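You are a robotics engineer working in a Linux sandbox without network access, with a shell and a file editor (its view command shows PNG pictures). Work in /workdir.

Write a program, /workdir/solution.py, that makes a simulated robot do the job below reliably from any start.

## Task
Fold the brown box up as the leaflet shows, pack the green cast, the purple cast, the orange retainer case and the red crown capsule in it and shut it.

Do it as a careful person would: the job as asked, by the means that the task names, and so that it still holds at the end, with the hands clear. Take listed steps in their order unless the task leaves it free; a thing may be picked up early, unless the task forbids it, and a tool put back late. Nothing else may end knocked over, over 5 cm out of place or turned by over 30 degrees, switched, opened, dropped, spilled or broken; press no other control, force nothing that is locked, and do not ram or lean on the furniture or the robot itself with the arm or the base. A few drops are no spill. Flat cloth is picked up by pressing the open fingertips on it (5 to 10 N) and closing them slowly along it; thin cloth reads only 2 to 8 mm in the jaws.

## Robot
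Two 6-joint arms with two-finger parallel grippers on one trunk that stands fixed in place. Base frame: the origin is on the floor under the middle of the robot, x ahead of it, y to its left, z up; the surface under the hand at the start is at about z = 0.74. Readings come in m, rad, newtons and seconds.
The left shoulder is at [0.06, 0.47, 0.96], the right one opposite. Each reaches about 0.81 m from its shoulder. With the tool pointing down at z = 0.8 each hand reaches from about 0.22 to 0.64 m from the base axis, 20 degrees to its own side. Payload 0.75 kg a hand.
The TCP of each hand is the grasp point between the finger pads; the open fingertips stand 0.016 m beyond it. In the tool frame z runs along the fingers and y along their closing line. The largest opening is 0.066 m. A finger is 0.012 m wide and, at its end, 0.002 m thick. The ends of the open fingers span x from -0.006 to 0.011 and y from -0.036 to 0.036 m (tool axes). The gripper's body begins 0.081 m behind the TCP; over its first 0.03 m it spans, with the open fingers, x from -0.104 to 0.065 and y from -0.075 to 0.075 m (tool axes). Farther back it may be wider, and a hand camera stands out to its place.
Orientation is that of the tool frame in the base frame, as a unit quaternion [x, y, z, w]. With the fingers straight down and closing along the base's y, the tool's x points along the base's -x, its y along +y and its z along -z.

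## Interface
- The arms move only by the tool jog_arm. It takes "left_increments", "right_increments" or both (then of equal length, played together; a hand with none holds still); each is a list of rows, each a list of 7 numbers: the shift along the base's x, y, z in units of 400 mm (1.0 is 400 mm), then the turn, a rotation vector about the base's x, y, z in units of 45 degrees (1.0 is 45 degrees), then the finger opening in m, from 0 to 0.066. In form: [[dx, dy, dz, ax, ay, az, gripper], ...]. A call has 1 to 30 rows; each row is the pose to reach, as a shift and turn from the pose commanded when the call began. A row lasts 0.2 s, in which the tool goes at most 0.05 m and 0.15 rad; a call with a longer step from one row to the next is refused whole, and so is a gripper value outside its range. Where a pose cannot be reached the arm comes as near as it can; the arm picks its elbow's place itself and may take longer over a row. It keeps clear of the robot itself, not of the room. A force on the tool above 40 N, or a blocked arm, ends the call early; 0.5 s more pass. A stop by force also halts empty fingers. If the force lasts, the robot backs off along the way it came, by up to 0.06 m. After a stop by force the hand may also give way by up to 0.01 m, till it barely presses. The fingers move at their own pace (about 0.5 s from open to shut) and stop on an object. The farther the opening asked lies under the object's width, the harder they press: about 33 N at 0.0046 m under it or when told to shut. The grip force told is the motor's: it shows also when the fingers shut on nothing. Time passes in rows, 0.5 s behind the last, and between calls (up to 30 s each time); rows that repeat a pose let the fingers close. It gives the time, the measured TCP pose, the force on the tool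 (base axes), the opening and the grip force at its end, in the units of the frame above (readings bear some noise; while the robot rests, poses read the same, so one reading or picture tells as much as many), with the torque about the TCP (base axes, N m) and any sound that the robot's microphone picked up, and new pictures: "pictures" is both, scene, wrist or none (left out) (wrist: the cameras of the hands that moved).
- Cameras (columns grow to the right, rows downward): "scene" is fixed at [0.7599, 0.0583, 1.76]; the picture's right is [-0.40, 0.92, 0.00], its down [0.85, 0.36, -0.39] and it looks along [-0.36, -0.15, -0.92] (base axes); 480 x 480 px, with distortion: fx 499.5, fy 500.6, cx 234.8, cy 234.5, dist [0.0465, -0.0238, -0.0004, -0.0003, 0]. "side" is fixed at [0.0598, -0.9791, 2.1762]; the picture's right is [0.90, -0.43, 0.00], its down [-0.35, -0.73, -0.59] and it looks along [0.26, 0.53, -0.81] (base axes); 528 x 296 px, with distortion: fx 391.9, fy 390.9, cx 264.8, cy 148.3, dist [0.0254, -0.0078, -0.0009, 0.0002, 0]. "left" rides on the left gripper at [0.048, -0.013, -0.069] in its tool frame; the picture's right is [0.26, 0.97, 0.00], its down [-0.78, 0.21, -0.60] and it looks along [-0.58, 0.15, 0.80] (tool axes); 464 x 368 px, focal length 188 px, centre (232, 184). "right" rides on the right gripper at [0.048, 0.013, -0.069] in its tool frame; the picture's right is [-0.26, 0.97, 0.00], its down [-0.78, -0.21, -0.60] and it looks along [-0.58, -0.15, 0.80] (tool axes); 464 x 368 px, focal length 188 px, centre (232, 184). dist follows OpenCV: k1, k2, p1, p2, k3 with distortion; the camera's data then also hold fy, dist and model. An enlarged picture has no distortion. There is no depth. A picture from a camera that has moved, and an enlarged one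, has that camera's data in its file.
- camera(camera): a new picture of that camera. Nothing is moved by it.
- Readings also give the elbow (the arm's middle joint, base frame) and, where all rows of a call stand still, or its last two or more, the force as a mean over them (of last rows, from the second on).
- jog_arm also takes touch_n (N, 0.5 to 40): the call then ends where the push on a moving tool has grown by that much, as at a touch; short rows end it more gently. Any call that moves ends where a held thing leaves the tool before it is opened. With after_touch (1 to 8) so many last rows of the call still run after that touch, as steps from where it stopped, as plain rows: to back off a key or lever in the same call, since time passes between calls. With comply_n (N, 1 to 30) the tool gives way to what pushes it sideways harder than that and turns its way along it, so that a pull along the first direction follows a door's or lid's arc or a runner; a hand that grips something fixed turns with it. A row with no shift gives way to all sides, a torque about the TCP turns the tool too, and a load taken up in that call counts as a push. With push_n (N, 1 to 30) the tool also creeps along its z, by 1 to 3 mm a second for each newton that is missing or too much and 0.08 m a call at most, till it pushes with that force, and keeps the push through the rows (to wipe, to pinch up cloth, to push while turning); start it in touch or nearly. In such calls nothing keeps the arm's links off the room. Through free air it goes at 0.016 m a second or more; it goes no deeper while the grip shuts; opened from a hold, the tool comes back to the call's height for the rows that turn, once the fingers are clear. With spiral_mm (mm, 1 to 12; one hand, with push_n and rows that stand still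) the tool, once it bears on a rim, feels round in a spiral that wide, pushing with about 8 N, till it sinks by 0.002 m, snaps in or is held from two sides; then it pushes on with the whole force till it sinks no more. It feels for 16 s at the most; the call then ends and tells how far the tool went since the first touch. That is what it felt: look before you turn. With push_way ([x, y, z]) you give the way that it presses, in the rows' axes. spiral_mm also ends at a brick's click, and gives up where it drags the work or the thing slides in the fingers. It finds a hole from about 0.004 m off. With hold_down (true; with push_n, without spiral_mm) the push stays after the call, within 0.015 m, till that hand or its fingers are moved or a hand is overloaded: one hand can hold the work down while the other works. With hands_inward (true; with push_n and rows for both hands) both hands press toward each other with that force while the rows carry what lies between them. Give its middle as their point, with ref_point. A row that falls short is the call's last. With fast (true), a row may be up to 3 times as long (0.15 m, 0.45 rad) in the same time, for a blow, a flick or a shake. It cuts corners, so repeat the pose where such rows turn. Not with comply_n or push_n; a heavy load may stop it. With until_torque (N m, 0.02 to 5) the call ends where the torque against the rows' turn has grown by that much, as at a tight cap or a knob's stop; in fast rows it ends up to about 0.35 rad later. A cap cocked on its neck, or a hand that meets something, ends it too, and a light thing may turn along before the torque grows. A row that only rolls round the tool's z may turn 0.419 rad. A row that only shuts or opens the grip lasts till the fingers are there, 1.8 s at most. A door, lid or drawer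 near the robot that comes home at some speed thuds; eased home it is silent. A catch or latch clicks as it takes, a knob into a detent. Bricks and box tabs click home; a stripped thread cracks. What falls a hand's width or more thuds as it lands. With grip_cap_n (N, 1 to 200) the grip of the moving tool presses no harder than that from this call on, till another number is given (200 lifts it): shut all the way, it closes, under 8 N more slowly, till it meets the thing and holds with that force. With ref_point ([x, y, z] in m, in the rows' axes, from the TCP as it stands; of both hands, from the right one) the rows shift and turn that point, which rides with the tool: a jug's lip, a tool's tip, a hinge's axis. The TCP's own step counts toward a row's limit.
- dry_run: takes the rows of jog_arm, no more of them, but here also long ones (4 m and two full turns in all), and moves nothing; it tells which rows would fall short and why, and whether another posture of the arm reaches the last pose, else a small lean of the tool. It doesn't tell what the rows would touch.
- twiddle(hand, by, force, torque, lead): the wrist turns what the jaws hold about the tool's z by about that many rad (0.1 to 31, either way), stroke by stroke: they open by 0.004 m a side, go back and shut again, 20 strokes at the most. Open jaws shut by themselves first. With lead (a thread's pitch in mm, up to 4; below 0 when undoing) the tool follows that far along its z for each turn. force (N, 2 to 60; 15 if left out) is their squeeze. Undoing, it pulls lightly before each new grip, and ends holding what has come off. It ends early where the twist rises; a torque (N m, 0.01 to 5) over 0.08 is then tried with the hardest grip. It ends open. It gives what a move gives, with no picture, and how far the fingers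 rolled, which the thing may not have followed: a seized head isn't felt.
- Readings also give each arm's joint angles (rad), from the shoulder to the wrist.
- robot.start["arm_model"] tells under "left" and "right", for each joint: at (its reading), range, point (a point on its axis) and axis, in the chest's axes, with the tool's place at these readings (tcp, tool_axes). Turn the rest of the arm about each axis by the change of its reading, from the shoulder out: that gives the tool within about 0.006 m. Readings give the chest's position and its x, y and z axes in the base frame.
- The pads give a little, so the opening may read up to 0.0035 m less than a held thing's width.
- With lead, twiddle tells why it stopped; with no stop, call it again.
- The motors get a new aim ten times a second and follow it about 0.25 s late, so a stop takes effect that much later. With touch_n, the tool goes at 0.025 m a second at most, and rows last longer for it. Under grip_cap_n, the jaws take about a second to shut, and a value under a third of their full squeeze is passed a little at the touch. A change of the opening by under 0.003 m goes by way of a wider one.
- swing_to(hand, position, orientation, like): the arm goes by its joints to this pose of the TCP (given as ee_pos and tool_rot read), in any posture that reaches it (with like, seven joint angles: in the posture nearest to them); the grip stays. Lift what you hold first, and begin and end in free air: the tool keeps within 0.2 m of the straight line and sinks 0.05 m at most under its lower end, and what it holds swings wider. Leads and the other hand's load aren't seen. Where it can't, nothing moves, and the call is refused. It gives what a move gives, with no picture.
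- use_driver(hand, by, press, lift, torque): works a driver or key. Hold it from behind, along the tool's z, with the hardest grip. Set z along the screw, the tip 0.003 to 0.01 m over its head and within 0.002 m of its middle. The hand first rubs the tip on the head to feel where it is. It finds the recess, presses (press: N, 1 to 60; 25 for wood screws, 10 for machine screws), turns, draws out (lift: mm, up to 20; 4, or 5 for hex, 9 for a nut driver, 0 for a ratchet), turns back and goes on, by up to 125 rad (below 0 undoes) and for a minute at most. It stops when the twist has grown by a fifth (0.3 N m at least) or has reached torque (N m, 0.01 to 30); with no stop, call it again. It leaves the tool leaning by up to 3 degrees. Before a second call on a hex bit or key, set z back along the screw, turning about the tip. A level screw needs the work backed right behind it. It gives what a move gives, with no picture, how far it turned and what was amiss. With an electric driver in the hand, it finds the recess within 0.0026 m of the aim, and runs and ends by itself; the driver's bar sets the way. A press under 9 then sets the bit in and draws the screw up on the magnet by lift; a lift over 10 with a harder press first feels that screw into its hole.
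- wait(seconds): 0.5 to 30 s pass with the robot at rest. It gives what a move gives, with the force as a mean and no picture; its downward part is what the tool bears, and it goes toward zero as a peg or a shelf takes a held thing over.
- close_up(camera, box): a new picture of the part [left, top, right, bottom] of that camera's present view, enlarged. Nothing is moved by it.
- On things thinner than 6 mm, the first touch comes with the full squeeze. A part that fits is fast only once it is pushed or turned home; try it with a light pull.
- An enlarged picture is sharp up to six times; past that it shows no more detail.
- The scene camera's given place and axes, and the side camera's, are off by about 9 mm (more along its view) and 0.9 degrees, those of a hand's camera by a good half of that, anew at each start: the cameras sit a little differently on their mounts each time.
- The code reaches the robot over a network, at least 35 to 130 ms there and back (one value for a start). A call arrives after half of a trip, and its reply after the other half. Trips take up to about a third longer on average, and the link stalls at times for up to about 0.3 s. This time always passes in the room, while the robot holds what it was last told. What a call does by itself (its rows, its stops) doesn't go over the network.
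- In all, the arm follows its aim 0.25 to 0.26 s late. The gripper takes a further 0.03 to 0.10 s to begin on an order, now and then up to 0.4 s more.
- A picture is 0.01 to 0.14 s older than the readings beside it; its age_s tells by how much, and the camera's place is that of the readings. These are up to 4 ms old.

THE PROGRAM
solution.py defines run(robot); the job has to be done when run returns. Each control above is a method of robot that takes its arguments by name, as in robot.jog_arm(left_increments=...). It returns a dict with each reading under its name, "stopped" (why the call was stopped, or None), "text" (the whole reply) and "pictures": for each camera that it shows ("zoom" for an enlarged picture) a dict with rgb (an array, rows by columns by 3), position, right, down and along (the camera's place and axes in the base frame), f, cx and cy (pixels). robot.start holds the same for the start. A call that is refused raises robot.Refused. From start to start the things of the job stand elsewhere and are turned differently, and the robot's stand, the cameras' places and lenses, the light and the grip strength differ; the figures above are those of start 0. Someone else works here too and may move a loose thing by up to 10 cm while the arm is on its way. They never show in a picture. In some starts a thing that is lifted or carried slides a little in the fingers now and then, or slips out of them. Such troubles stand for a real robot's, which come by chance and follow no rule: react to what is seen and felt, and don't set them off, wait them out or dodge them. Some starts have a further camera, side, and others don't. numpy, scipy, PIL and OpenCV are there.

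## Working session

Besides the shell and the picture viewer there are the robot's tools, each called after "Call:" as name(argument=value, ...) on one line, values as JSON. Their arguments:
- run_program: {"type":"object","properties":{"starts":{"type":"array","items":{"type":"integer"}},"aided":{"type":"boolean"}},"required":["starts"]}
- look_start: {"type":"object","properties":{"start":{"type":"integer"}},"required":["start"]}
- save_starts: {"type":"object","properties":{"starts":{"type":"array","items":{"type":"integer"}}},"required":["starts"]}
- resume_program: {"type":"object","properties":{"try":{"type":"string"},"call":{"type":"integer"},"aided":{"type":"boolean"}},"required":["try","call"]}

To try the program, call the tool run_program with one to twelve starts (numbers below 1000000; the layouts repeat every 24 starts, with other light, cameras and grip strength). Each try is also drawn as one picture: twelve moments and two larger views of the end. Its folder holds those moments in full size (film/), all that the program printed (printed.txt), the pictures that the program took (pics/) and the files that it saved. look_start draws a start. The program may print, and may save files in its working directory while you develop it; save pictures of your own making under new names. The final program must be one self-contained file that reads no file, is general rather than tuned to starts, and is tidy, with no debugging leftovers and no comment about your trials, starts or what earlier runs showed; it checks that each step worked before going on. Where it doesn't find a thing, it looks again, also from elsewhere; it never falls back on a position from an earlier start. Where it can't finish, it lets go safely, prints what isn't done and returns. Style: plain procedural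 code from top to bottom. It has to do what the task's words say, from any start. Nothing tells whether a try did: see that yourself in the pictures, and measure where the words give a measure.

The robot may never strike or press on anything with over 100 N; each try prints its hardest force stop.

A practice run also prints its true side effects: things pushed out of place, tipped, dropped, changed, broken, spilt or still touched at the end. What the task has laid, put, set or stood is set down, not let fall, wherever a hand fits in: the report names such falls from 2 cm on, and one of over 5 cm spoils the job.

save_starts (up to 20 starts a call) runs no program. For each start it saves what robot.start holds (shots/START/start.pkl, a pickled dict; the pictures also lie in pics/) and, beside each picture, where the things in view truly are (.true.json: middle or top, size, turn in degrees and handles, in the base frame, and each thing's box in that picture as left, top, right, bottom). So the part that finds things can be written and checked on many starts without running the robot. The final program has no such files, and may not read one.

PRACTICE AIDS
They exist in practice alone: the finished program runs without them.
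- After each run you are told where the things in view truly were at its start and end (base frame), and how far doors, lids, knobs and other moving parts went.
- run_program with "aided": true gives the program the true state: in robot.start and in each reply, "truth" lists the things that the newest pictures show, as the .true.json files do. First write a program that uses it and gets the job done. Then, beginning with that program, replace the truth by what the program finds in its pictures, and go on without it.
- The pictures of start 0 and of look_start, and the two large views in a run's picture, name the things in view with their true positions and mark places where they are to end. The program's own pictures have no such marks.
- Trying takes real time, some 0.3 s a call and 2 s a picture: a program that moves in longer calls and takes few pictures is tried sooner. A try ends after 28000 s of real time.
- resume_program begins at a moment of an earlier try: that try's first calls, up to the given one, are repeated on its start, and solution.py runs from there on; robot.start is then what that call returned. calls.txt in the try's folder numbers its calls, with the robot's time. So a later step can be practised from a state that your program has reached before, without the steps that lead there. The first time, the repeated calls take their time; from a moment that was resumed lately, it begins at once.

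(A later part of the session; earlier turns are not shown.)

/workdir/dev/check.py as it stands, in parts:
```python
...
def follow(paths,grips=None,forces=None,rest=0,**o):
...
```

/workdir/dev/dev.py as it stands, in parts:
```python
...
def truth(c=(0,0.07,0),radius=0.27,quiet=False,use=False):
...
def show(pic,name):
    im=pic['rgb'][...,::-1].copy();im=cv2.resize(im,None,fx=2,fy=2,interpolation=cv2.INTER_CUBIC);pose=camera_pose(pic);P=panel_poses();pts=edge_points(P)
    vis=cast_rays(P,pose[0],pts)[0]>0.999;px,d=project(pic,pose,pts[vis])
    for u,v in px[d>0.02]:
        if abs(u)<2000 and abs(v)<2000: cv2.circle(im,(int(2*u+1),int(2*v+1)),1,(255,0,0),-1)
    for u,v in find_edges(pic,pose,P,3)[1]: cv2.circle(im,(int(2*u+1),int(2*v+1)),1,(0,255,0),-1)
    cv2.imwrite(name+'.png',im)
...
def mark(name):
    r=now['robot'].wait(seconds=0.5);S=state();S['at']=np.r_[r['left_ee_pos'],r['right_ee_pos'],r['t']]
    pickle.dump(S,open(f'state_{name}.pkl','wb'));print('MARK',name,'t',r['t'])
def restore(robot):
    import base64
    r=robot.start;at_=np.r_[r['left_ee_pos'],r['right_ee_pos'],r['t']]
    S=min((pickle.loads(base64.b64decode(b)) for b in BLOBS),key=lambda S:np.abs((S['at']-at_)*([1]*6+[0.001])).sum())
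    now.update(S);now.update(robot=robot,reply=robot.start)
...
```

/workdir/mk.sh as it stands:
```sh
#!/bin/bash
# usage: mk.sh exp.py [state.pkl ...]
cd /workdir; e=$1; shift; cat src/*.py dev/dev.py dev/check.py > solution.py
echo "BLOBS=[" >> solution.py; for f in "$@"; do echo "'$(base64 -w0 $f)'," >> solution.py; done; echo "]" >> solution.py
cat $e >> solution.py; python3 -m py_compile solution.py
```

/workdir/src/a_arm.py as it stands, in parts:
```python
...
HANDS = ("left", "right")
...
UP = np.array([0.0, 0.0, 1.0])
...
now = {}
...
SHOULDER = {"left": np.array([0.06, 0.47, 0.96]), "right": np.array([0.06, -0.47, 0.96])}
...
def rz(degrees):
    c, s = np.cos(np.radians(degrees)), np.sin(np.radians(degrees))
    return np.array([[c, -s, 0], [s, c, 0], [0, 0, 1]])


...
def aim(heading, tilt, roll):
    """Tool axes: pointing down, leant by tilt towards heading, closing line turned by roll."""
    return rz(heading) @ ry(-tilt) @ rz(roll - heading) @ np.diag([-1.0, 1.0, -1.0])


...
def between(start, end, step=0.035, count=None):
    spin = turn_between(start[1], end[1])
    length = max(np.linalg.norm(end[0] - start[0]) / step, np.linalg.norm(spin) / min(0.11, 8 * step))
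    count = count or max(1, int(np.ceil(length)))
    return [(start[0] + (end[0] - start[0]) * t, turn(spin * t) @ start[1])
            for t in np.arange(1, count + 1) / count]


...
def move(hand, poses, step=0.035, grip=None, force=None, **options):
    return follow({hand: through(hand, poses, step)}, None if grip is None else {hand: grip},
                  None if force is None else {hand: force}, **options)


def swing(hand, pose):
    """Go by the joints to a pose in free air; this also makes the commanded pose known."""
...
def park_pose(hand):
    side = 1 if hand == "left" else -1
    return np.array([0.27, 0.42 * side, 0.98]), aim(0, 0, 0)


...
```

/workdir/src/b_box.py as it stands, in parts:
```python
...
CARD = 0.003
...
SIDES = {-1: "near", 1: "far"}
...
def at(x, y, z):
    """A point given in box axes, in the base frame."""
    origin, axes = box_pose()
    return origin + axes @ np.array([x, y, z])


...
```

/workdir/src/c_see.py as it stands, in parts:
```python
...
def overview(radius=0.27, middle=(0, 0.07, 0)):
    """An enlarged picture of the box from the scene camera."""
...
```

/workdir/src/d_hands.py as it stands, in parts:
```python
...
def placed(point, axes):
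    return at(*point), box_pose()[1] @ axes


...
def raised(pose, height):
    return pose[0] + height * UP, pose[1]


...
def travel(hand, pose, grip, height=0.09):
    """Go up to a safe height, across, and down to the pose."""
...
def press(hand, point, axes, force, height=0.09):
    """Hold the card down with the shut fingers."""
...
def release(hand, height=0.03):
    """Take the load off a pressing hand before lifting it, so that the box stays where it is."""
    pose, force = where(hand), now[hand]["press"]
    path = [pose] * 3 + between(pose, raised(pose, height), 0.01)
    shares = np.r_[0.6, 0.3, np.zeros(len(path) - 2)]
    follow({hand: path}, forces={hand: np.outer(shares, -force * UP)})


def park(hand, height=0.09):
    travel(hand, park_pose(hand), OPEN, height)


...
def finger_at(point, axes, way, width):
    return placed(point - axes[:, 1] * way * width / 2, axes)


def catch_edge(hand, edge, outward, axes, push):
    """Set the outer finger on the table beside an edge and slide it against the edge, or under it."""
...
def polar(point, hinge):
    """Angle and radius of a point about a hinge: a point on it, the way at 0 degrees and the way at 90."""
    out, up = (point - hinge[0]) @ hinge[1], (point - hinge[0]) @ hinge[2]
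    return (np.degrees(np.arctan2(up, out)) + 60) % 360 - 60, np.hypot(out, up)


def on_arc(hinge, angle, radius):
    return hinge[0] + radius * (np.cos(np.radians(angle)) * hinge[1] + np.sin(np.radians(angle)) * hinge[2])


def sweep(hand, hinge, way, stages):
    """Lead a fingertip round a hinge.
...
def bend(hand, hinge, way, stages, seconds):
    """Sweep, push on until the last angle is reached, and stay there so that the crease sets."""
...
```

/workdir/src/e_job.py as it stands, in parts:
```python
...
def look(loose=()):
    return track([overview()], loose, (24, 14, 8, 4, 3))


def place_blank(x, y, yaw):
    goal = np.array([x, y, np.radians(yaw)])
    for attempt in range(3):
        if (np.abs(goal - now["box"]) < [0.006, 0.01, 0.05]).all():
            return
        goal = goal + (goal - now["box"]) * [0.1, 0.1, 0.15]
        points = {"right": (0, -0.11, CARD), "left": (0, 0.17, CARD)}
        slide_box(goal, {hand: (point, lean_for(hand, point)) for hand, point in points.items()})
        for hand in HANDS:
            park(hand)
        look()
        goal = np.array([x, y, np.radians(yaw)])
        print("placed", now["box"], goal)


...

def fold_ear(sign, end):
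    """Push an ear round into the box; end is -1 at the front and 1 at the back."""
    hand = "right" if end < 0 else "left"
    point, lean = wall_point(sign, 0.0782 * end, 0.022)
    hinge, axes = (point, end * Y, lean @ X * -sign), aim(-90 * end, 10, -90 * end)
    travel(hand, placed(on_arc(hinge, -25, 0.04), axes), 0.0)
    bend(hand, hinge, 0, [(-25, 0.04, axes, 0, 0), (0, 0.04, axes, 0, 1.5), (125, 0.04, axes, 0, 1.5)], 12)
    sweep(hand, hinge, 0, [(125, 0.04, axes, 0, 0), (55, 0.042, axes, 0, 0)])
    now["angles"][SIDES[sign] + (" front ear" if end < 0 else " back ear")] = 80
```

```bash
cd /workdir && cat dev/dev.py dev/check.py dev/fake.py tmp/e.py; ls runs | tail -8
```

```text
import pickle, time
np.set_printoptions(suppress=True,precision=4,linewidth=170)
_send=send
def send(orders,grips,**o):
    ok=_send(orders,grips,**o);r=now['reply']
    for l in r['text'].split('\n'):
        if not l.startswith(('t:','left_','right_','chest','left joints','right joints')): print('   >>',l[:250])
    return ok
def inbox(p):
    o,a=box_pose();return a.T@(p-o)
def mm(v): return (np.array(v)*1000).round(1)
def finger(h,side=0):
    p,R=where(h);return p+R[:,1]*side*now['reply'][h+'_gripper_width']/2
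NAMES={'left':'near','right':'far'}
def short(n):
    w=[NAMES.get(x,x) for x in n.split()[2:]]
    return ' '.join(w).replace('lid wing','wing').replace('lid flap','flap')
def truth(c=(0,0.07,0),radius=0.27,quiet=False,use=False):
    plain=now['scene']['picture'];px,d=project(plain,camera_pose(plain),at(*c));half=int(min(radius*plain['f']/d[0],240))
    u,v=np.clip(px[0],half,480-half)
    r=now['robot'].close_up(camera='scene',box=[int(u-half),int(v-half),int(u+half),int(v+half)])
    T={t['name']:t for t in r.get('truth',[])};b=T.get('brown box')
    A={short(n):t['now'] for n,t in T.items() if 'now' in t}
    if use: now['angles'].update(A)
    if not quiet: print('      T',b and (b['centre'],b['yaw'],b['tilt']),' '.join('%s=%.0f'%(''.join(w[0] for w in n.split()) if ' ' in n else n,a) for n,a in A.items() if abs(a)>1.5))
    return A
def show(pic,name):
    im=pic['rgb'][...,::-1].copy();im=cv2.resize(im,None,fx=2,fy=2,interpolation=cv2.INTER_CUBIC);pose=camera_pose(pic);P=panel_poses();pts=edge_points(P)
    vis=cast_rays(P,pose[0],pts)[0]>0.999;px,d=project(pic,pose,pts[vis])
    for u,v in px[d>0.02]:
        if abs(u)<2000 and abs(v)<2000: cv2.circle(im,(int(2*u+1),int(2*v+1)),1,(255,0,0),-1)
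    for u,v in find_edges(pic,pose,P,3)[1]: cv2.circle(im,(int(2*u+1),int(2*v+1)),1,(0,255,0),-1)
    cv2.imwrite(name+'.png',im)
def state():
    S={k:({a:b for a,b in v.items() if a!='picture'} if isinstance(v,dict) else v) for k,v in now.items() if k not in('robot','reply')}
    S['scene']['picture']={k:(v[...,:0] if k=='rgb' else v) for k,v in now['scene']['picture'].items() if k!='smooth'}
    return S
def mark(name):
    r=now['robot'].wait(seconds=0.5);S=state();S['at']=np.r_[r['left_ee_pos'],r['right_ee_pos'],r['t']]
    pickle.dump(S,open(f'state_{name}.pkl','wb'));print('MARK',name,'t',r['t'])
def restore(robot):
    import base64
    r=robot.start;at_=np.r_[r['left_ee_pos'],r['right_ee_pos'],r['t']]
    S=min((pickle.loads(base64.b64decode(b)) for b in BLOBS),key=lambda S:np.abs((S['at']-at_)*([1]*6+[0.001])).sum())
    now.update(S);now.update(robot=robot,reply=robot.start)
def bx(R): return box_pose()[1]@R
def fp(P,R,side,w=OPEN): return (P-side*R[:,1]*w/2,R)

# gripper as boxes in the hand's frame (origin midway between the fingertip ends)
def gboxes(w):
    B={'rail':([-0.033,-0.052,-0.135],[0.03,0.052,-0.097]),'dummy':([-0.107,-0.022,-0.145],[-0.03,0.022,-0.097]),
       'cam':([0.035,-0.028,-0.105],[0.062,0.028,-0.078]),'motor':([-0.03,-0.03,-0.24],[0.03,0.03,-0.135])}
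    return {k:(np.array(a),np.array(b)) for k,(a,b) in B.items()}
def gpoints(w):
    P={}
    for k,(a,b) in gboxes(w).items():
        g=np.stack(np.meshgrid(*[np.linspace(a[i],b[i],max(2,int((b[i]-a[i])/0.008))) for i in range(3)],indexing='ij'),-1).reshape(-1,3)
        P[k]=g[((g==a)|(g==b)).any(1)]
    F=[]
    for d in np.r_[0:0.03:0.002,0.03:0.1:0.005]:
        hx=min(0.006+0.36*d,0.03);yi=min(0.105*d,0.008);yo=0.002+0.385*d
        for s in(-1,1):
            for x in np.linspace(-hx,hx,7):
                for y in (yi,(yi+yo)/2,yo): F.append([x,s*(w/2+y),-d])
    F=np.array(F);P['tip']=F[F[:,2]>-0.03];P['finger']=F[F[:,2]<=-0.03];return P
def clearance(hand,pose,w,other=None,angles=None):
    out={};PP=panel_poses(angles=angles)
    for k,g in gpoints(w).items():
        p=g@pose[1].T+pose[0]
        out[k,'table']=(p[:,2]-TABLE).min()
        out[k,'platform']=np.maximum(p[:,0]-0.17,p[:,2]-0.83).min()-0.015
        out[k,'tray']=np.maximum(p[:,1]+0.195,p[:,2]-0.773).min()
        for n,(o,a) in PP.items(): out[k,n]=(((p-o)@a)@PANELS[n]['normals'].T-PANELS[n]['limits']).max(1).min()
        if other:
            q=(p-other[0])@other[1]
            for k2,(a,b) in {**gboxes(0),'fingers':(np.array([-0.02,-0.03,-0.1]),np.array([0.02,0.03,-0.03]))}.items(): out[k,'other '+k2]=np.linalg.norm(np.maximum(0,np.maximum(a-q,q-b)),axis=1).min()-0.015
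    return out
_follow=follow
CHECK=[True]
def follow(paths,grips=None,forces=None,rest=0,**o):
    for h,path in paths.items():
        if not CHECK[0]: break
        G=np.atleast_1d((grips or {}).get(h,now[h]['grip']));oh=[x for x in HANDS if x!=h][0];worst={}
        for i in sorted(set(range(0,len(path),3))|{len(path)-1}):
            op=paths[oh][min(i,len(paths[oh])-1)] if oh in paths else where(oh)
            for k,v in clearance(h,path[i],G[min(i,len(G)-1)],op).items(): worst[k]=min(v,worst.get(k,9))
        bad={k:v for k,v in worst.items() if v<0.003 and not(k[0]=='tip' and not k[1].startswith('other'))}
        Q=np.array([inverse(h,p) for p in path]);rr=max(np.linalg.norm(wrist_offset(h,p)) for p in path)
        import inspect
        who='<'.join(f.function for f in inspect.stack()[1:4])
        if bad or rr>REACH-0.005 or Q[:,4].max()>2.12 or abs(Q[:,5]).max()>2.9 or Q[:,1].max()>1.36: print('  !!',h,who,'reach %.3f pitch %.2f roll %.2f lift %.2f'%(rr,Q[:,4].max(),abs(Q[:,5]).max(),Q[:,1].max()),' '.join('%s/%s %.0f'%(a,b,v*1000) for (a,b),v in bad.items()))
    return _follow(paths,grips,forces,rest,**o)
# offline kinematic run: python3 dev/fake.py edge 'code'
import sys,pickle,numpy as np
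sys.path.insert(0,'/workdir')
import solution as s
from scipy.spatial.transform import Rotation
class Rb: start=pickle.load(open('/workdir/shots/1/start.pkl','rb'))
s.begin(Rb);s.prepare_cameras();now=s.now;now['reply']=dict(Rb.start)
def put(h,pose,w):
    now['reply'][h+'_tool_rot']=Rotation.from_matrix(pose[1]).as_quat();now['reply'][h+'_ee_pos']=pose[0]-pose[1]@s.TIP;now['reply'][h+'_gripper_width']=w;now[h]['grip']=w
def f(paths,grips=None,forces=None,rest=0,**o):
    for h,p in paths.items(): put(h,p[-1],np.atleast_1d((grips or {}).get(h,now[h]['grip']))[-1])
    return True
s._follow=f
s.look=s.track=lambda *a,**k:{n:99 for n in s.PANELS}
s.truth=s.take=s.overview=s.show=s.mark=lambda *a,**k:{}
for h in s.HANDS: put(h,s.park_pose(h),s.OPEN)
now['edge']=float(sys.argv[1]);now['box']=np.array([max(0.375,now['edge']+0.11),0.045,np.radians(-25)])
exec(sys.argv[2],s.__dict__)
def both_park():
    for h in HANDS: park(h,0.1)
def lk(*n,name=None):
    both_park();c=look(n);print('LOOK',now['box'],{k:(round(now['angles'].get(k,0)),c[k]) for k in n})
    if name: show(overview(),name)
def go():
    crease_far_side();lk('far side')
    fold_side(1);lk('far side');mark('far')
    crease_near_side();lk('near side','far side')
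    fold_side(-1);lk('near side','far side',name='tr1');mark('near')
    place_blank(max(0.385,now['edge']+0.075),0.03,0)
    press('left',(0,0.05,CARD),aim(-90,30,-90),12)
    fold_ear(1,-1);fold_ear(-1,-1);release('left');lk('near side','far side','near front ear','far front ear',name='tr2');truth((0,-0.06,0),0.13);mark('ears')
def run(robot):
    restore(robot);go()
016_start1
017_start1
018_start1
019_start21
019_start22
019_start3
020_start3
021_start3
```

```bash
cd /workdir && python3 - <<'E'
import re
s=open('src/e_job.py').read()
s=s.replace('points = {"right": (0, -0.11, CARD), "left": (0, 0.17, CARD)}','points = {"right": (0, -0.11, CARD), "left": (0, 0.19, CARD)}')
open('src/e_job.py','w').write(s)
s=open('tmp/e.py').read()
s=s.replace("press('left',(0,0.05,CARD),aim(-90,30,-90),12)","press('left',(0,0.06,CARD),aim(-90,35,90),12)")
open('tmp/e.py','w').write(s)
E
./mk.sh tmp/e.py runs/020_start3/state_placed.pkl && python3 dev/fake.py 0.27 "
class R:
    def wait(self,**k): return now['reply']
now['robot']=R()
go()" 2>&1 | grep -v bend
```

```text
LOOK [ 0.38    0.045  -0.4363] {'far side': (0, 99)}
LOOK [ 0.38    0.045  -0.4363] {'far side': (82, 99)}
  !! right rock_box<crease_near_side<go reach 0.579 pitch 1.07 roll 0.42 lift 1.26 finger/far side 2
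rocked 0.0 0.1
LOOK [ 0.38    0.045  -0.4363] {'near side': (0, 99), 'far side': (82, 99)}
LOOK [ 0.38    0.045  -0.4363] {'near side': (82, 99), 'far side': (82, 99)}
placed [0.3855 0.0285 0.0654] [0.385 0.03  0.   ]
placed [ 0.385   0.0301 -0.0098] [0.385 0.03  0.   ]
LOOK [ 0.385   0.0301 -0.0098] {'near side': (82, 99), 'far side': (82, 99), 'near front ear': (80, 99), 'far front ear': (80, 99)}
```

View /workdir/start0/pics/000_scene.png

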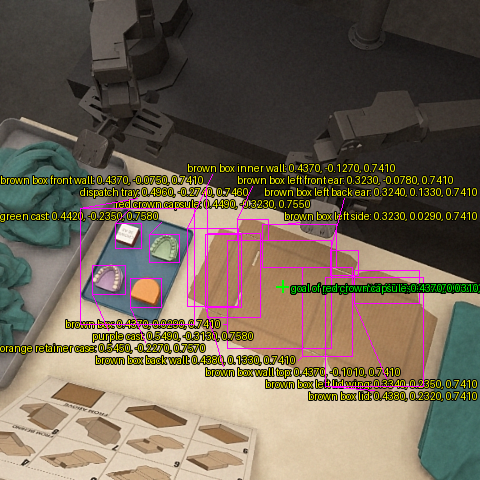

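Call:
resume_program(try="020_start3", call=64, aided=true)

```text
start 3: the program ran to its end; ended at 458 s after 116 calls; force stops 0; side effects: none; picture: runs/022_start3/film.png
truly, at the start (base frame, m): brown box middle [0.308, -0.007, 0.741], turned 0.0 degrees; green cast middle [0.351, -0.233, 0.758], turned -85.0 degrees; brown box inside top [0.308, -0.006, 0.743], turned 0.0 degrees; purple cast middle [0.46, -0.308, 0.758], turned -85.0 degrees; orange retainer case middle [0.454, -0.222, 0.757], turned -85.0 degrees; red crown capsule middle [0.361, -0.322, 0.755], turned -85.0 degrees; brown box left side middle [0.194, -0.006, 0.741], turned to 0.0 degrees (shut 90.0, open 0.0); brown box front wall middle [0.307, -0.112, 0.741], turned to -0.0 degrees (shut 90.0, open 0.0); brown box back wall middle [0.309, 0.097, 0.741], turned to -0.0 degrees (shut 90.0, open 0.0); brown box wall top middle [0.307, -0.137, 0.741], turned to -0.0 degrees (shut 90.0, open 0.0); brown box right side middle [0.422, -0.008, 0.741], turned to 0.0 degrees (shut 90.0, open 0.0); brown box left back ear middle [0.195, 0.097, 0.741], turned to 0.0 degrees (shut 90.0, open 0.0); brown box left front ear middle [0.193, -0.113, 0.741], turned to -0.0 degrees (shut 90.0, open 0.0); brown box inner wall middle [0.307, -0.163, 0.741], turned to 0.0 degrees (shut 90.0, open 0.0); brown box right back ear middle [0.423, 0.095, 0.741], turned to 0.0 degrees (shut 90.0, open 0.0); brown box right front ear middle [0.421, -0.115, 0.741], turned to -0.0 degrees (shut 90.0, open 0.0)
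truly, at the end (base frame, m): brown box middle [0.411, 0.04, 0.741], turned 4.0 degrees; green cast middle [0.351, -0.233, 0.758], turned -85.0 degrees; brown box inside top [0.41, 0.042, 0.743], turned 4.0 degrees; purple cast middle [0.46, -0.308, 0.758], turned -85.0 degrees; orange retainer case middle [0.454, -0.222, 0.757], turned -85.0 degrees; red crown capsule middle [0.361, -0.322, 0.755], turned -85.0 degrees; teal t-shirt middle [0.336, -0.55, 0.785], its own corners (two of the hem, then the upper outer ends) [[0.38, -0.414, 0.746], [0.354, -0.55, 0.745], [0.259, -0.464, 0.747], [0.415, -0.48, 0.745]], the middle of its top edge [0.327, -0.69, 0.753], 13% lying open; folded teal t-shirt middle [0.398, 0.506, 0.769], turned -90.0 degrees; folded teal t-shirt middle [0.407, 0.507, 0.749], turned -91.0 degrees; brown box lid flap middle [0.391, 0.337, 0.742], turned to 0.4 degrees (shut 90.0, open 0.0); brown box left lid wing middle [0.293, 0.239, 0.742], turned to 1.2 degrees (shut 90.0, open 0.0); dispatch tray middle [0.406, -0.271, 0.746], turned -85.0 degrees; brown box lid middle [0.397, 0.243, 0.741], turned to -0.0 degrees (shut 90.0, open 0.0); grey laundry basket middle [0.465, -0.55, 0.765], turned -90.0 degrees; brown box left back ear middle [0.309, 0.137, 0.764], turned to -1.3 degrees (shut 90.0, open 0.0); brown box right lid wing middle [0.501, 0.252, 0.742], turned to 1.1 degrees (shut 90.0, open 0.0)
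truly, parts that move: brown box left side turns from 90 (shut) to 0 (open) degrees: 0 at the start, -0.1 to 139 on the way, 100.7 at the end; brown box front wall turns from 90 (shut) to 0 (open) degrees: -0 at the start, -0.1 to 2.1 on the way, 0 at the end; brown box back wall turns from 90 (shut) to 0 (open) degrees: -0 at the start, -0 to 9.5 on the way, -0 at the end; brown box wall top turns from 90 (shut) to 0 (open) degrees: -0 at the start, -0.1 to 1.1 on the way, -0.1 at the end; brown box right side turns from 90 (shut) to 0 (open) degrees: 0 at the start, 0 to 140.7 on the way, 83.6 at the end; brown box left back ear turns from 90 (shut) to 0 (open) degrees: 0 at the start, -9.5 to 1.3 on the way, -1.3 at the end; brown box left front ear turns from 90 (shut) to 0 (open) degrees: -0 at the start, -9.5 to 7.9 on the way, 7.9 at the end; brown box inner wall turns from 90 (shut) to 0 (open) degrees: 0 at the start, 0 to 0.6 on the way, 0.6 at the end
      T ([0.392, 0.037, 0.79], -23.0, 32) fs=32 fbe=3 ns=13 bw=9 fw=3 fw=2
LOOK [ 0.376   0.0391 -0.4127] {'far side': (10, 40)}
  bend 134.61811799943453 135 5
      T ([0.378, 0.041, 0.741], -24.0, 0) ffe=-4 fs=137 fbe=-4
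LOOK [ 0.375   0.0394 -0.4182] {'far side': (83, 39)}
MARK far t 216.3
  !! right rock_box<crease_near_side<go reach 0.576 pitch 1.08 roll 0.44 lift 1.24 finger/far side 2
rocked 0.002 29.0
      T ([0.36, 0.049, 0.796], -24.0, 36) fs=83 ns=36 bw=3 nw=13
LOOK [ 0.3739  0.0405 -0.4199] {'near side': (1, 39), 'far side': (80, 39)}
  bend 134.6842886446443 135 5
      T ([0.377, 0.041, 0.741], -24.0, 0) nbe=-4 ns=137 fs=82 nfe=-4
LOOK [ 0.3735  0.0378 -0.4272] {'near side': (76, 38), 'far side': (81, 39)}
MARK near t 311.3
placed [ 0.395   0.0327 -0.12  ] [0.385 0.03  0.   ]
placed [ 0.3914  0.0294 -0.0615] [0.385 0.03  0.   ]
placed [ 0.3883  0.0304 -0.0365] [0.385 0.03  0.   ]
  bend 130.6945759273472 125 1.5
      T ([0.39, 0.033, 0.741], -2.0, 0) fs=128 ns=82
  bend 130.3640041957843 125 1.5
      T ([0.396, 0.037, 0.741], 0.0, 0) ns=122 fs=84
LOOK [0.4079 0.0376 0.0609] {'near side': (76, 35), 'far side': (83, 39), 'near front ear': (80, 0), 'far front ear': (80, 0)}
      T ([0.411, 0.04, 0.741], 4.0, 0) 
MARK ears t 457.6
```

View /workdir/runs/022_start3/film.png

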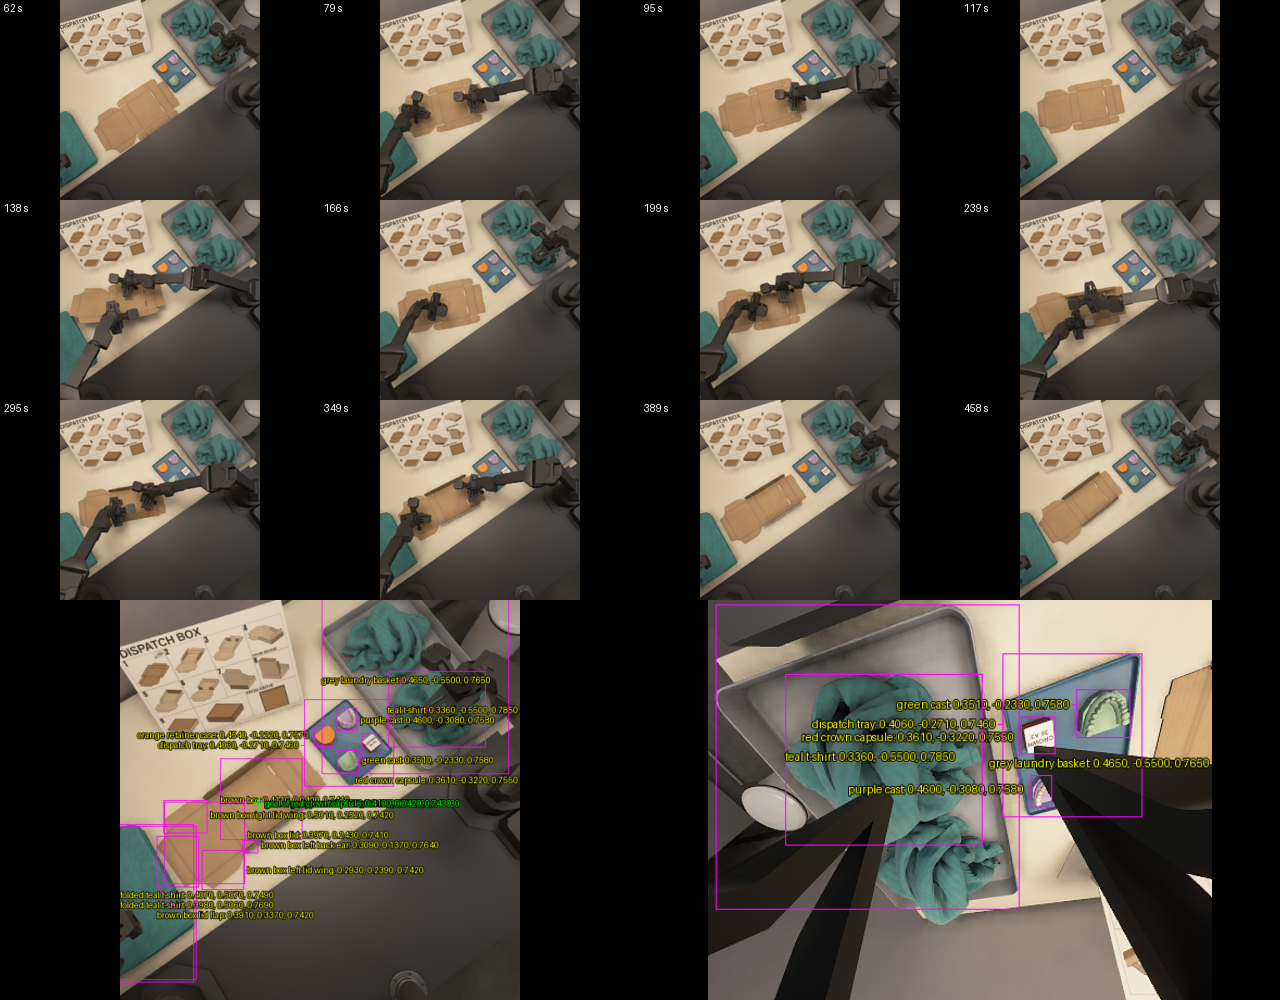

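```bash
cd /workdir && cat runs/022_start3/printed.txt && ls runs/022_start3 runs/022_start3/pics runs/022_start3/film && cat runs/022_start3/calls.txt | cut -c1-170 | tail -60
```

```text
      T ([0.392, 0.037, 0.79], -23.0, 32) fs=32 fbe=3 ns=13 bw=9 fw=3 fw=2
LOOK [ 0.376   0.0391 -0.4127] {'far side': (10, 40)}
  bend 134.61811799943453 135 5
      T ([0.378, 0.041, 0.741], -24.0, 0) ffe=-4 fs=137 fbe=-4
LOOK [ 0.375   0.0394 -0.4182] {'far side': (83, 39)}
MARK far t 216.3
  !! right rock_box<crease_near_side<go reach 0.576 pitch 1.08 roll 0.44 lift 1.24 finger/far side 2
rocked 0.002 29.0
      T ([0.36, 0.049, 0.796], -24.0, 36) fs=83 ns=36 bw=3 nw=13
LOOK [ 0.3739  0.0405 -0.4199] {'near side': (1, 39), 'far side': (80, 39)}
  bend 134.6842886446443 135 5
      T ([0.377, 0.041, 0.741], -24.0, 0) nbe=-4 ns=137 fs=82 nfe=-4
LOOK [ 0.3735  0.0378 -0.4272] {'near side': (76, 38), 'far side': (81, 39)}
MARK near t 311.3
placed [ 0.395   0.0327 -0.12  ] [0.385 0.03  0.   ]
placed [ 0.3914  0.0294 -0.0615] [0.385 0.03  0.   ]
placed [ 0.3883  0.0304 -0.0365] [0.385 0.03  0.   ]
  bend 130.6945759273472 125 1.5
      T ([0.39, 0.033, 0.741], -2.0, 0) fs=128 ns=82
  bend 130.3640041957843 125 1.5
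      T ([0.396, 0.037, 0.741], 0.0, 0) ns=122 fs=84
LOOK [0.4079 0.0376 0.0609] {'near side': (76, 35), 'far side': (83, 39), 'near front ear': (80, 0), 'far front ear': (80, 0)}
      T ([0.411, 0.04, 0.741], 4.0, 0) 
MARK ears t 457.6
runs/022_start3:
calls.txt
film
film.png
pics
printed.txt
solution.py
state_ears.pkl
state_far.pkl
state_near.pkl
tr1.png
tr2.png

runs/022_start3/film:
00_62s.png
01_79s.png
02_95s.png
03_117s.png
04_138s.png
05_166s.png
06_199s.png
07_239s.png
08_295s.png
09_349s.png
10_389s.png
11_458s.png

runs/022_start3/pics:
095_zoom.json
095_zoom.png
103_zoom.json
103_zoom.png
113_zoom.json
113_zoom.png
121_zoom.json
121_zoom.png
131_zoom.json
131_zoom.png
140_zoom.json
140_zoom.png
149_zoom.json
149_zoom.png
156_zoom.json
156_zoom.png
157_zoom.json
157_zoom.png
172_zoom.json
172_zoom.png
185_zoom.json
185_zoom.png
199_zoom.json
199_zoom.png
205_zoom.json
205_zoom.png
211_zoom.json
211_zoom.png
218_zoom.json
218_zoom.png
219_zoom.json
219_zoom.png
220_zoom.json
220_zoom.png
121 309.7 s jog_arm
122 309.8 s close_up
123 310.1 s close_up
124 311.3 s wait
125 315.4 s jog_arm
126 316.6 s jog_arm
127 318.0 s jog_arm
128 321.6 s jog_arm
129 323.0 s jog_arm
130 324.4 s jog_arm
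131 327.3 s jog_arm
132 329.3 s jog_arm
133 331.3 s jog_arm
134 334.3 s jog_arm
135 338.2 s jog_arm
136 338.2 s close_up
137 342.6 s jog_arm
138 344.0 s jog_arm
139 345.4 s jog_arm
140 348.9 s jog_arm
141 350.2 s jog_arm
142 351.6 s jog_arm
143 353.0 s jog_arm
144 355.0 s jog_arm
145 357.0 s jog_arm
146 360.0 s jog_arm
147 363.8 s jog_arm
148 363.9 s close_up
149 368.2 s jog_arm
150 369.4 s jog_arm
151 370.8 s jog_arm
152 374.3 s jog_arm
153 375.7 s jog_arm
154 377.1 s jog_arm
155 378.3 s jog_arm
156 380.3 s jog_arm
157 382.3 s jog_arm
158 385.4 s jog_arm
159 389.2 s jog_arm
160 389.2 s close_up
161 394.0 s jog_arm
162 395.2 s jog_arm
163 396.6 s jog_arm
164 400.8 s jog_arm
165 406.0 s jog_arm
166 406.1 s close_up
167 418.7 s wait
168 421.5 s jog_arm
169 424.3 s jog_arm
170 429.6 s jog_arm
171 429.6 s close_up
172 442.2 s wait
173 445.0 s jog_arm
174 447.0 s jog_arm
175 451.5 s jog_arm
176 455.9 s jog_arm
177 456.0 s close_up
178 456.4 s close_up
179 456.6 s close_up
180 457.6 s wait
```

```bash
cd /workdir
python3 - <<'E'
s=open('src/e_job.py').read()
i=s.index('def fold_ear(')
s=s[:i]+'''def fold_ear(sign, end):
    """Pinch an ear and twist it round into the box; end is -1 at the front and 1 at the back."""
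    hand = "right" if end < 0 else "left"
    pivot = np.array([0.092 * sign, 0.0782 * end, 0.011])
    roll = -90 * end * sign
    tilt = np.degrees(np.arcsin(np.clip((np.hypot(*(at(*pivot) - SHOULDER[hand])[:2]) - 0.57) / 0.216, 0, 0.15)))

    def pose(angle):
        spin = rz(angle * sign * end)
        return placed(pivot + spin @ Y * 0.036 * end, aim(-50 * end, tilt, roll + angle * sign * end))

    travel(hand, raised(pose(0), 0.045), 0.04)
    move(hand, [pose(0)], 0.012)
    follow({hand: [pose(0)] * 3}, {hand: 0.0})
    print("pinched", now["reply"][hand + "_gripper_width"])
    follow({hand: [pose(angle) for angle in np.arange(5, 141, 5)]})
    truth(pivot, 0.1)
    now["robot"].wait(seconds=12)
    follow({hand: [pose(angle) for angle in np.arange(133, 80, -7)]})
    follow({hand: [pose(84)] * 3 + between(pose(84), raised(pose(84), 0.05), 0.015)}, {hand: 0.025})
    now["angles"][SIDES[sign] + (" front ear" if end < 0 else " back ear")] = 80


def raise_front_wall():
    """Lift the front edge and plough under it until the front wall stands against the ears."""
    low, high = aim(90, 20, 0), aim(90, 10, 0)
    hinge = np.array([0, -0.0816, 0.0015]), -Y, UP
    angle, radius = polar(catch_edge("right", on_arc(hinge, 0, 0.0954), -Y, low, 8), hinge)
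    print("caught", angle, radius)
    print(sweep("right", hinge, -1, [(angle, radius, low, 9, 2), (20, radius - 0.006, low, 9, 3)])); truth((0, -0.08, 0), 0.13)
    print(sweep("right", hinge, -1, [(20, radius - 0.006, low, 9, 3), (32, 0.06, low, 5, 4)])); truth((0, -0.08, 0), 0.13)
    print(sweep("right", hinge, -1, [(32, 0.06, low, 5, 4), (55, 0.04, low, 2, 6), (87, 0.038, high, 0, 7)])); truth((0, -0.08, 0), 0.13)
    top = np.array([0, -0.0805, 0.0465]), UP, Y
    print(sweep("right", hinge, -1, [(87, 0.038, high, 0, 5), (89, 0.083, high, 0, 3)])); truth((0, -0.08, 0), 0.13)
    print(sweep("right", top, -1, [(-3, 0.038, high, 0, 3), (20, 0.038, high, 0, 9), (60, 0.038, high, 0, 6)])); truth((0, -0.08, 0), 0.13)
    print(sweep("right", top, -1, [(60, 0.038, high, 0, 6), (90, 0.038, high, 0, 7)])); truth((0, -0.08, 0), 0.13)
    bend("right", top, -1, [(90, 0.038, high, 0, 7), (118, 0.037, high, -2, 8)], 12)
    truth((0, -0.08, 0), 0.13)
    sweep("right", top, -1, [(118, 0.037, high, 0, 3), (60, 0.04, high, 0, 0), (20, 0.065, high, 0, 0)])
'''
open('src/e_job.py','w').write(s)
E
cat > tmp/e.py <<'E'
def both_park():
    for h in HANDS: park(h,0.1)
def lk(*n,name=None):
    both_park();c=look(n);print('LOOK',now['box'],{k:(round(now['angles'].get(k,0)),c[k]) for k in n})
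    if name: show(overview(),name)
def go():
    press('left',(0,0.06,CARD),aim(-90,35,90),16)
    fold_ear(1,-1);fold_ear(-1,-1);release('left');lk('near side','far side','near front ear','far front ear',name='tr2');truth((0,-0.06,0),0.13);mark('ears')
    press('left',(0,0.035,CARD),aim(-90,38,90),24)
    raise_front_wall()
    park('right',0.13);truth((0,-0.06,0),0.13);mark('rolled')
def run(robot):
    restore(robot)
    for h in HANDS: swing(h,park_pose(h))
    now['box']=np.array([0.3883,0.0304,-0.0365]);go()
E
cat > dev/fk.sh <<'E'
#!/bin/bash
# usage: fk.sh edge 'code'
python3 /workdir/dev/fake.py $1 "
class R:
    def wait(self,**k): return now['reply']
now['robot']=R()
$2" 2>&1 | grep -E '!!|Error|Trouble|line'
E
chmod +x dev/fk.sh
./mk.sh tmp/e.py runs/022_start3/state_near.pkl && for x in 0.385 0.405; do echo $x; dev/fk.sh 0.27 "now['box']=np.array([$x,0.03,0]);now['angles'].update({'near side':82,'far side':82});go()"; done
```

```text
0.385
  !! right fold_ear<go<<module> reach 0.547 pitch 1.03 roll 0.83 lift 1.12 finger/far front ear -1
  !! right fold_ear<go<<module> reach 0.574 pitch 1.14 roll 1.72 lift 1.24 finger/far front ear -1
  !! right fold_ear<go<<module> reach 0.448 pitch 0.84 roll 2.59 lift 0.83 finger/near front ear 0
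  !! right fold_ear<go<<module> reach 0.520 pitch 1.04 roll 2.50 lift 1.02 dummy/other cam -6 finger/near front ear -1
  !! right sweep<raise_front_wall<go reach 0.558 pitch 1.14 roll 0.90 lift 1.06 tip/other cam -6 finger/other cam -6
  !! right sweep<raise_front_wall<go reach 0.561 pitch 1.14 roll 0.90 lift 1.11 tip/other cam -7 finger/other cam -14
  !! right sweep<bend<raise_front_wall reach 0.560 pitch 1.11 roll 0.90 lift 1.11 tip/other fingers 3 finger/other cam -15
  !! right sweep<raise_front_wall<go reach 0.562 pitch 1.21 roll 0.91 lift 1.11 tip/other cam -7 tip/other fingers 2 finger/other cam -14
0.405
  !! right fold_ear<go<<module> reach 0.553 pitch 1.00 roll 0.87 lift 1.14 finger/far front ear -1
  !! right fold_ear<go<<module> reach 0.578 pitch 1.12 roll 1.69 lift 1.26 finger/far front ear 0
  !! right fold_ear<go<<module> reach 0.459 pitch 0.87 roll 2.56 lift 0.85 finger/near front ear 0
  !! right fold_ear<go<<module> reach 0.530 pitch 1.07 roll 2.46 lift 1.06 dummy/other cam -6 finger/near front ear -1
  !! right sweep<raise_front_wall<go reach 0.570 pitch 1.20 roll 0.88 lift 1.12 tip/other cam -6 finger/other cam -6
  !! right sweep<raise_front_wall<go reach 0.573 pitch 1.20 roll 0.88 lift 1.16 tip/other cam -7 finger/other cam -14
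  !! right sweep<bend<raise_front_wall reach 0.572 pitch 1.16 roll 0.88 lift 1.17 tip/other fingers 3 finger/other cam -15
  !! right sweep<raise_front_wall<go reach 0.574 pitch 1.27 roll 0.88 lift 1.17 tip/other cam -7 tip/other fingers 2 finger/other cam -14
```

```bash
cd /workdir && sed -i "s/press('left',(0,0.06,CARD),aim(-90,35,90),16)/press('left',(0,0.07,CARD),aim(-90,40,0),16)/; s/press('left',(0,0.035,CARD),aim(-90,38,90),24)/press('left',(0,0.04,CARD),aim(-90,42,0),24)/" tmp/e.py && python3 - <<'E'
s=open('/workdir/src/e_job.py').read()
s=s.replace('''    top = np.array([0, -0.0805, 0.0465]), UP, Y
''','''    top = np.array([0, -0.0805, 0.0465]), UP, Y
    now["right"]["grip"] = 0.036
    follow({"right": [finger_at(on_arc(hinge, 87, 0.038), high, -1, w) for w in (0.056, 0.046, 0.036)]}, {"right": [0.056, 0.046, 0.036]})
''')
open('/workdir/src/e_job.py','w').write(s)
E
./mk.sh tmp/e.py runs/022_start3/state_near.pkl && for x in 0.385; do echo $x; dev/fk.sh 0.27 "now['box']=np.array([$x,0.03,0]);now['angles'].update({'near side':82,'far side':82});go()"; done
```

```text
0.385
  !! right fold_ear<go<<module> reach 0.547 pitch 1.03 roll 0.83 lift 1.12 finger/far front ear -1
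  !! right fold_ear<go<<module> reach 0.574 pitch 1.14 roll 1.72 lift 1.24 finger/far front ear -1
  !! right fold_ear<go<<module> reach 0.448 pitch 0.84 roll 2.59 lift 0.83 finger/near front ear 0
  !! right fold_ear<go<<module> reach 0.520 pitch 1.04 roll 2.50 lift 1.02 finger/near front ear -1
```

Call:
resume_program(try="022_start3", call=160, aided=true)

```text
start 3: the program ran to its end; ended at 529 s after 58 calls; force stops 1, the hardest at 43 N; side effects: post box is still touched; picture: runs/023_start3/film.png
truly, at the start (base frame, m): brown box middle [0.308, -0.007, 0.741], turned 0.0 degrees; green cast middle [0.351, -0.233, 0.758], turned -85.0 degrees; brown box inside top [0.308, -0.006, 0.743], turned 0.0 degrees; purple cast middle [0.46, -0.308, 0.758], turned -85.0 degrees; orange retainer case middle [0.454, -0.222, 0.757], turned -85.0 degrees; red crown capsule middle [0.361, -0.322, 0.755], turned -85.0 degrees; brown box left side middle [0.194, -0.006, 0.741], turned to 0.0 degrees (shut 90.0, open 0.0); brown box front wall middle [0.307, -0.112, 0.741], turned to -0.0 degrees (shut 90.0, open 0.0); brown box back wall middle [0.309, 0.097, 0.741], turned to -0.0 degrees (shut 90.0, open 0.0); brown box wall top middle [0.307, -0.137, 0.741], turned to -0.0 degrees (shut 90.0, open 0.0); brown box right side middle [0.422, -0.008, 0.741], turned to 0.0 degrees (shut 90.0, open 0.0); brown box left back ear middle [0.195, 0.097, 0.741], turned to 0.0 degrees (shut 90.0, open 0.0); brown box left front ear middle [0.193, -0.113, 0.741], turned to -0.0 degrees (shut 90.0, open 0.0); brown box inner wall middle [0.307, -0.163, 0.741], turned to 0.0 degrees (shut 90.0, open 0.0); brown box right back ear middle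 [0.423, 0.095, 0.741], turned to 0.0 degrees (shut 90.0, open 0.0); brown box right front ear middle [0.421, -0.115, 0.741], turned to -0.0 degrees (shut 90.0, open 0.0)
truly, at the end (base frame, m): brown box middle [0.392, 0.035, 0.741], turned -1.0 degrees; green cast middle [0.351, -0.233, 0.758], turned -85.0 degrees; brown box inside top [0.392, 0.036, 0.743], turned -1.0 degrees; purple cast middle [0.46, -0.308, 0.758], turned -85.0 degrees; orange retainer case middle [0.454, -0.222, 0.757], turned -85.0 degrees; red crown capsule middle [0.361, -0.322, 0.755], turned -85.0 degrees; brown box back wall middle [0.394, 0.139, 0.741], turned to 0.0 degrees (shut 90.0, open 0.0); brown box right side middle [0.486, 0.033, 0.764], turned to 84.0 degrees (shut 90.0, open 0.0); brown box right back ear middle [0.488, 0.136, 0.764], turned to -0.6 degrees (shut 90.0, open 0.0); brown box left side middle [0.298, 0.036, 0.764], turned to 83.0 degrees (shut 90.0, open 0.0); brown box left back ear middle [0.3, 0.14, 0.764], turned to -0.2 degrees (shut 90.0, open 0.0); brown box front wall middle [0.39, -0.061, 0.759], turned to 51.7 degrees (shut 90.0, open 0.0); brown box right front ear middle [0.456, -0.048, 0.767], turned to 83.4 degrees (shut 90.0, open 0.0); brown box left front ear middle [0.324, -0.046, 0.767], turned to 83.5 degrees (shut 90.0, open 0.0); brown box lid middle [0.396, 0.238, 0.741], turned to -0.0 degrees (shut 90.0, open 0.0); brown box inner wall middle [0.39, -0.066, 0.803], turned to 36.7 degrees (shut 90.0, open 0.0)
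truly, parts that move: brown box left side turns from 90 (shut) to 0 (open) degrees: 0 at the start, -0.1 to 139 on the way, 83 at the end; brown box front wall turns from 90 (shut) to 0 (open) degrees: -0 at the start, -0.1 to 94.7 on the way, 51.7 at the end; brown box back wall turns from 90 (shut) to 0 (open) degrees: -0 at the start, -0 to 9.5 on the way, 0 at the end; brown box wall top turns from 90 (shut) to 0 (open) degrees: -0 at the start, -0 to 58.1 on the way, 28.6 at the end; brown box right side turns from 90 (shut) to 0 (open) degrees: 0 at the start, 0 to 140.7 on the way, 84 at the end; brown box left back ear turns from 90 (shut) to 0 (open) degrees: 0 at the start, -9.5 to 1.3 on the way, -0.2 at the end; brown box left front ear turns from 90 (shut) to 0 (open) degrees: -0 at the start, -9.5 to 140.2 on the way, 83.5 at the end; brown box inner wall turns from 90 (shut) to 0 (open) degrees: 0 at the start, 0 to 65.8 on the way, 36.7 at the end
  !! right fold_ear<go<run reach 0.546 pitch 1.03 roll 0.80 lift 1.12 finger/far front ear -1
pinched 0.002
  !! right fold_ear<go<run reach 0.575 pitch 1.16 roll 1.75 lift 1.24 finger/far front ear -0
      T ([0.391, 0.033, 0.741], -2.0, 0) ffe=139 fs=89 ns=82
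  !! right fold_ear<go<run reach 0.451 pitch 0.85 roll 2.64 lift 0.83 finger/near front ear -1
pinched 0.002
  !! right fold_ear<go<run reach 0.524 pitch 1.05 roll 2.54 lift 1.04 finger/near front ear -1
      T ([0.39, 0.033, 0.741], -2.0, 0) nfe=140 ns=90 fs=84
LOOK [ 0.3878  0.031  -0.037 ] {'near side': (83, 31), 'far side': (83, 39), 'near front ear': (80, 0), 'far front ear': (82, 4)}
      T ([0.39, 0.033, 0.742], -2.0, 0) 
MARK ears t 470.1
caught -0.7722826330766779 0.09399978481200302
(np.float64(23.03273905171278), np.float64(0.08549043655385953))
      T ([0.391, 0.034, 0.741], -1.0, 0) iw=12 wt=14 fw=15 ffe=83 nfe=84 fs=84 ns=83
(np.float64(40.02279888410962), np.float64(0.05873632127256223))
      T ([0.391, 0.034, 0.741], -1.0, 0) iw=8 wt=15 fw=38 ffe=83 nfe=84 fs=84 ns=83
(np.float64(91.49946551465388), np.float64(0.0453604084013757))
      T ([0.391, 0.034, 0.741], -1.0, 0) wt=6 fw=92 ffe=102 nfe=101 fs=82 ns=82
(np.float64(90.14909025615742), np.float64(0.0813413673479675))
      T ([0.391, 0.035, 0.741], -1.0, 0) iw=2 wt=7 fw=87 ffe=89 nfe=88 fs=78 ns=74
(np.float64(62.07530721169819), np.float64(0.03978848979401024))
      T ([0.391, 0.035, 0.741], -1.0, 0) iw=13 wt=46 fw=95 ffe=117 nfe=111 fs=78 ns=75
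(np.float64(79.23688712555696), np.float64(0.03948943158261492))
      T ([0.391, 0.035, 0.741], -1.0, 0) iw=22 wt=58 fw=94 nfe=116 ffe=116 fs=81 ns=81
  bend 86.2639148704402 118 8
   >> stops so far: 1, the hardest at 43 N
   >> stopped in row 5 (right hand): the force on the tool passed its limit at 43 N (the readings are from after the stop); the commanded pose is now the measured one
  bend 86.03423351633197 118 10.5
   >> stops so far: 1, the hardest at 43 N
  bend 88.5553695331999 118 13.0
   >> stops so far: 1, the hardest at 43 N
      T ([0.392, 0.035, 0.741], -1.0, 0) iw=42 wt=55 fw=92 nfe=116 ffe=115 fs=86 ns=86
      T ([0.392, 0.035, 0.741], -1.0, 0) iw=66 wt=52 fw=91 nfe=109 ffe=109 ns=92 fs=92
   >> stops so far: 1, the hardest at 43 N
   >> stops so far: 1, the hardest at 43 N
      T ([0.392, 0.035, 0.741], -1.0, 0) fs=84 ns=83 fw=52 ffe=83 nfe=84 iw=37
MARK rolled t 528.5
```

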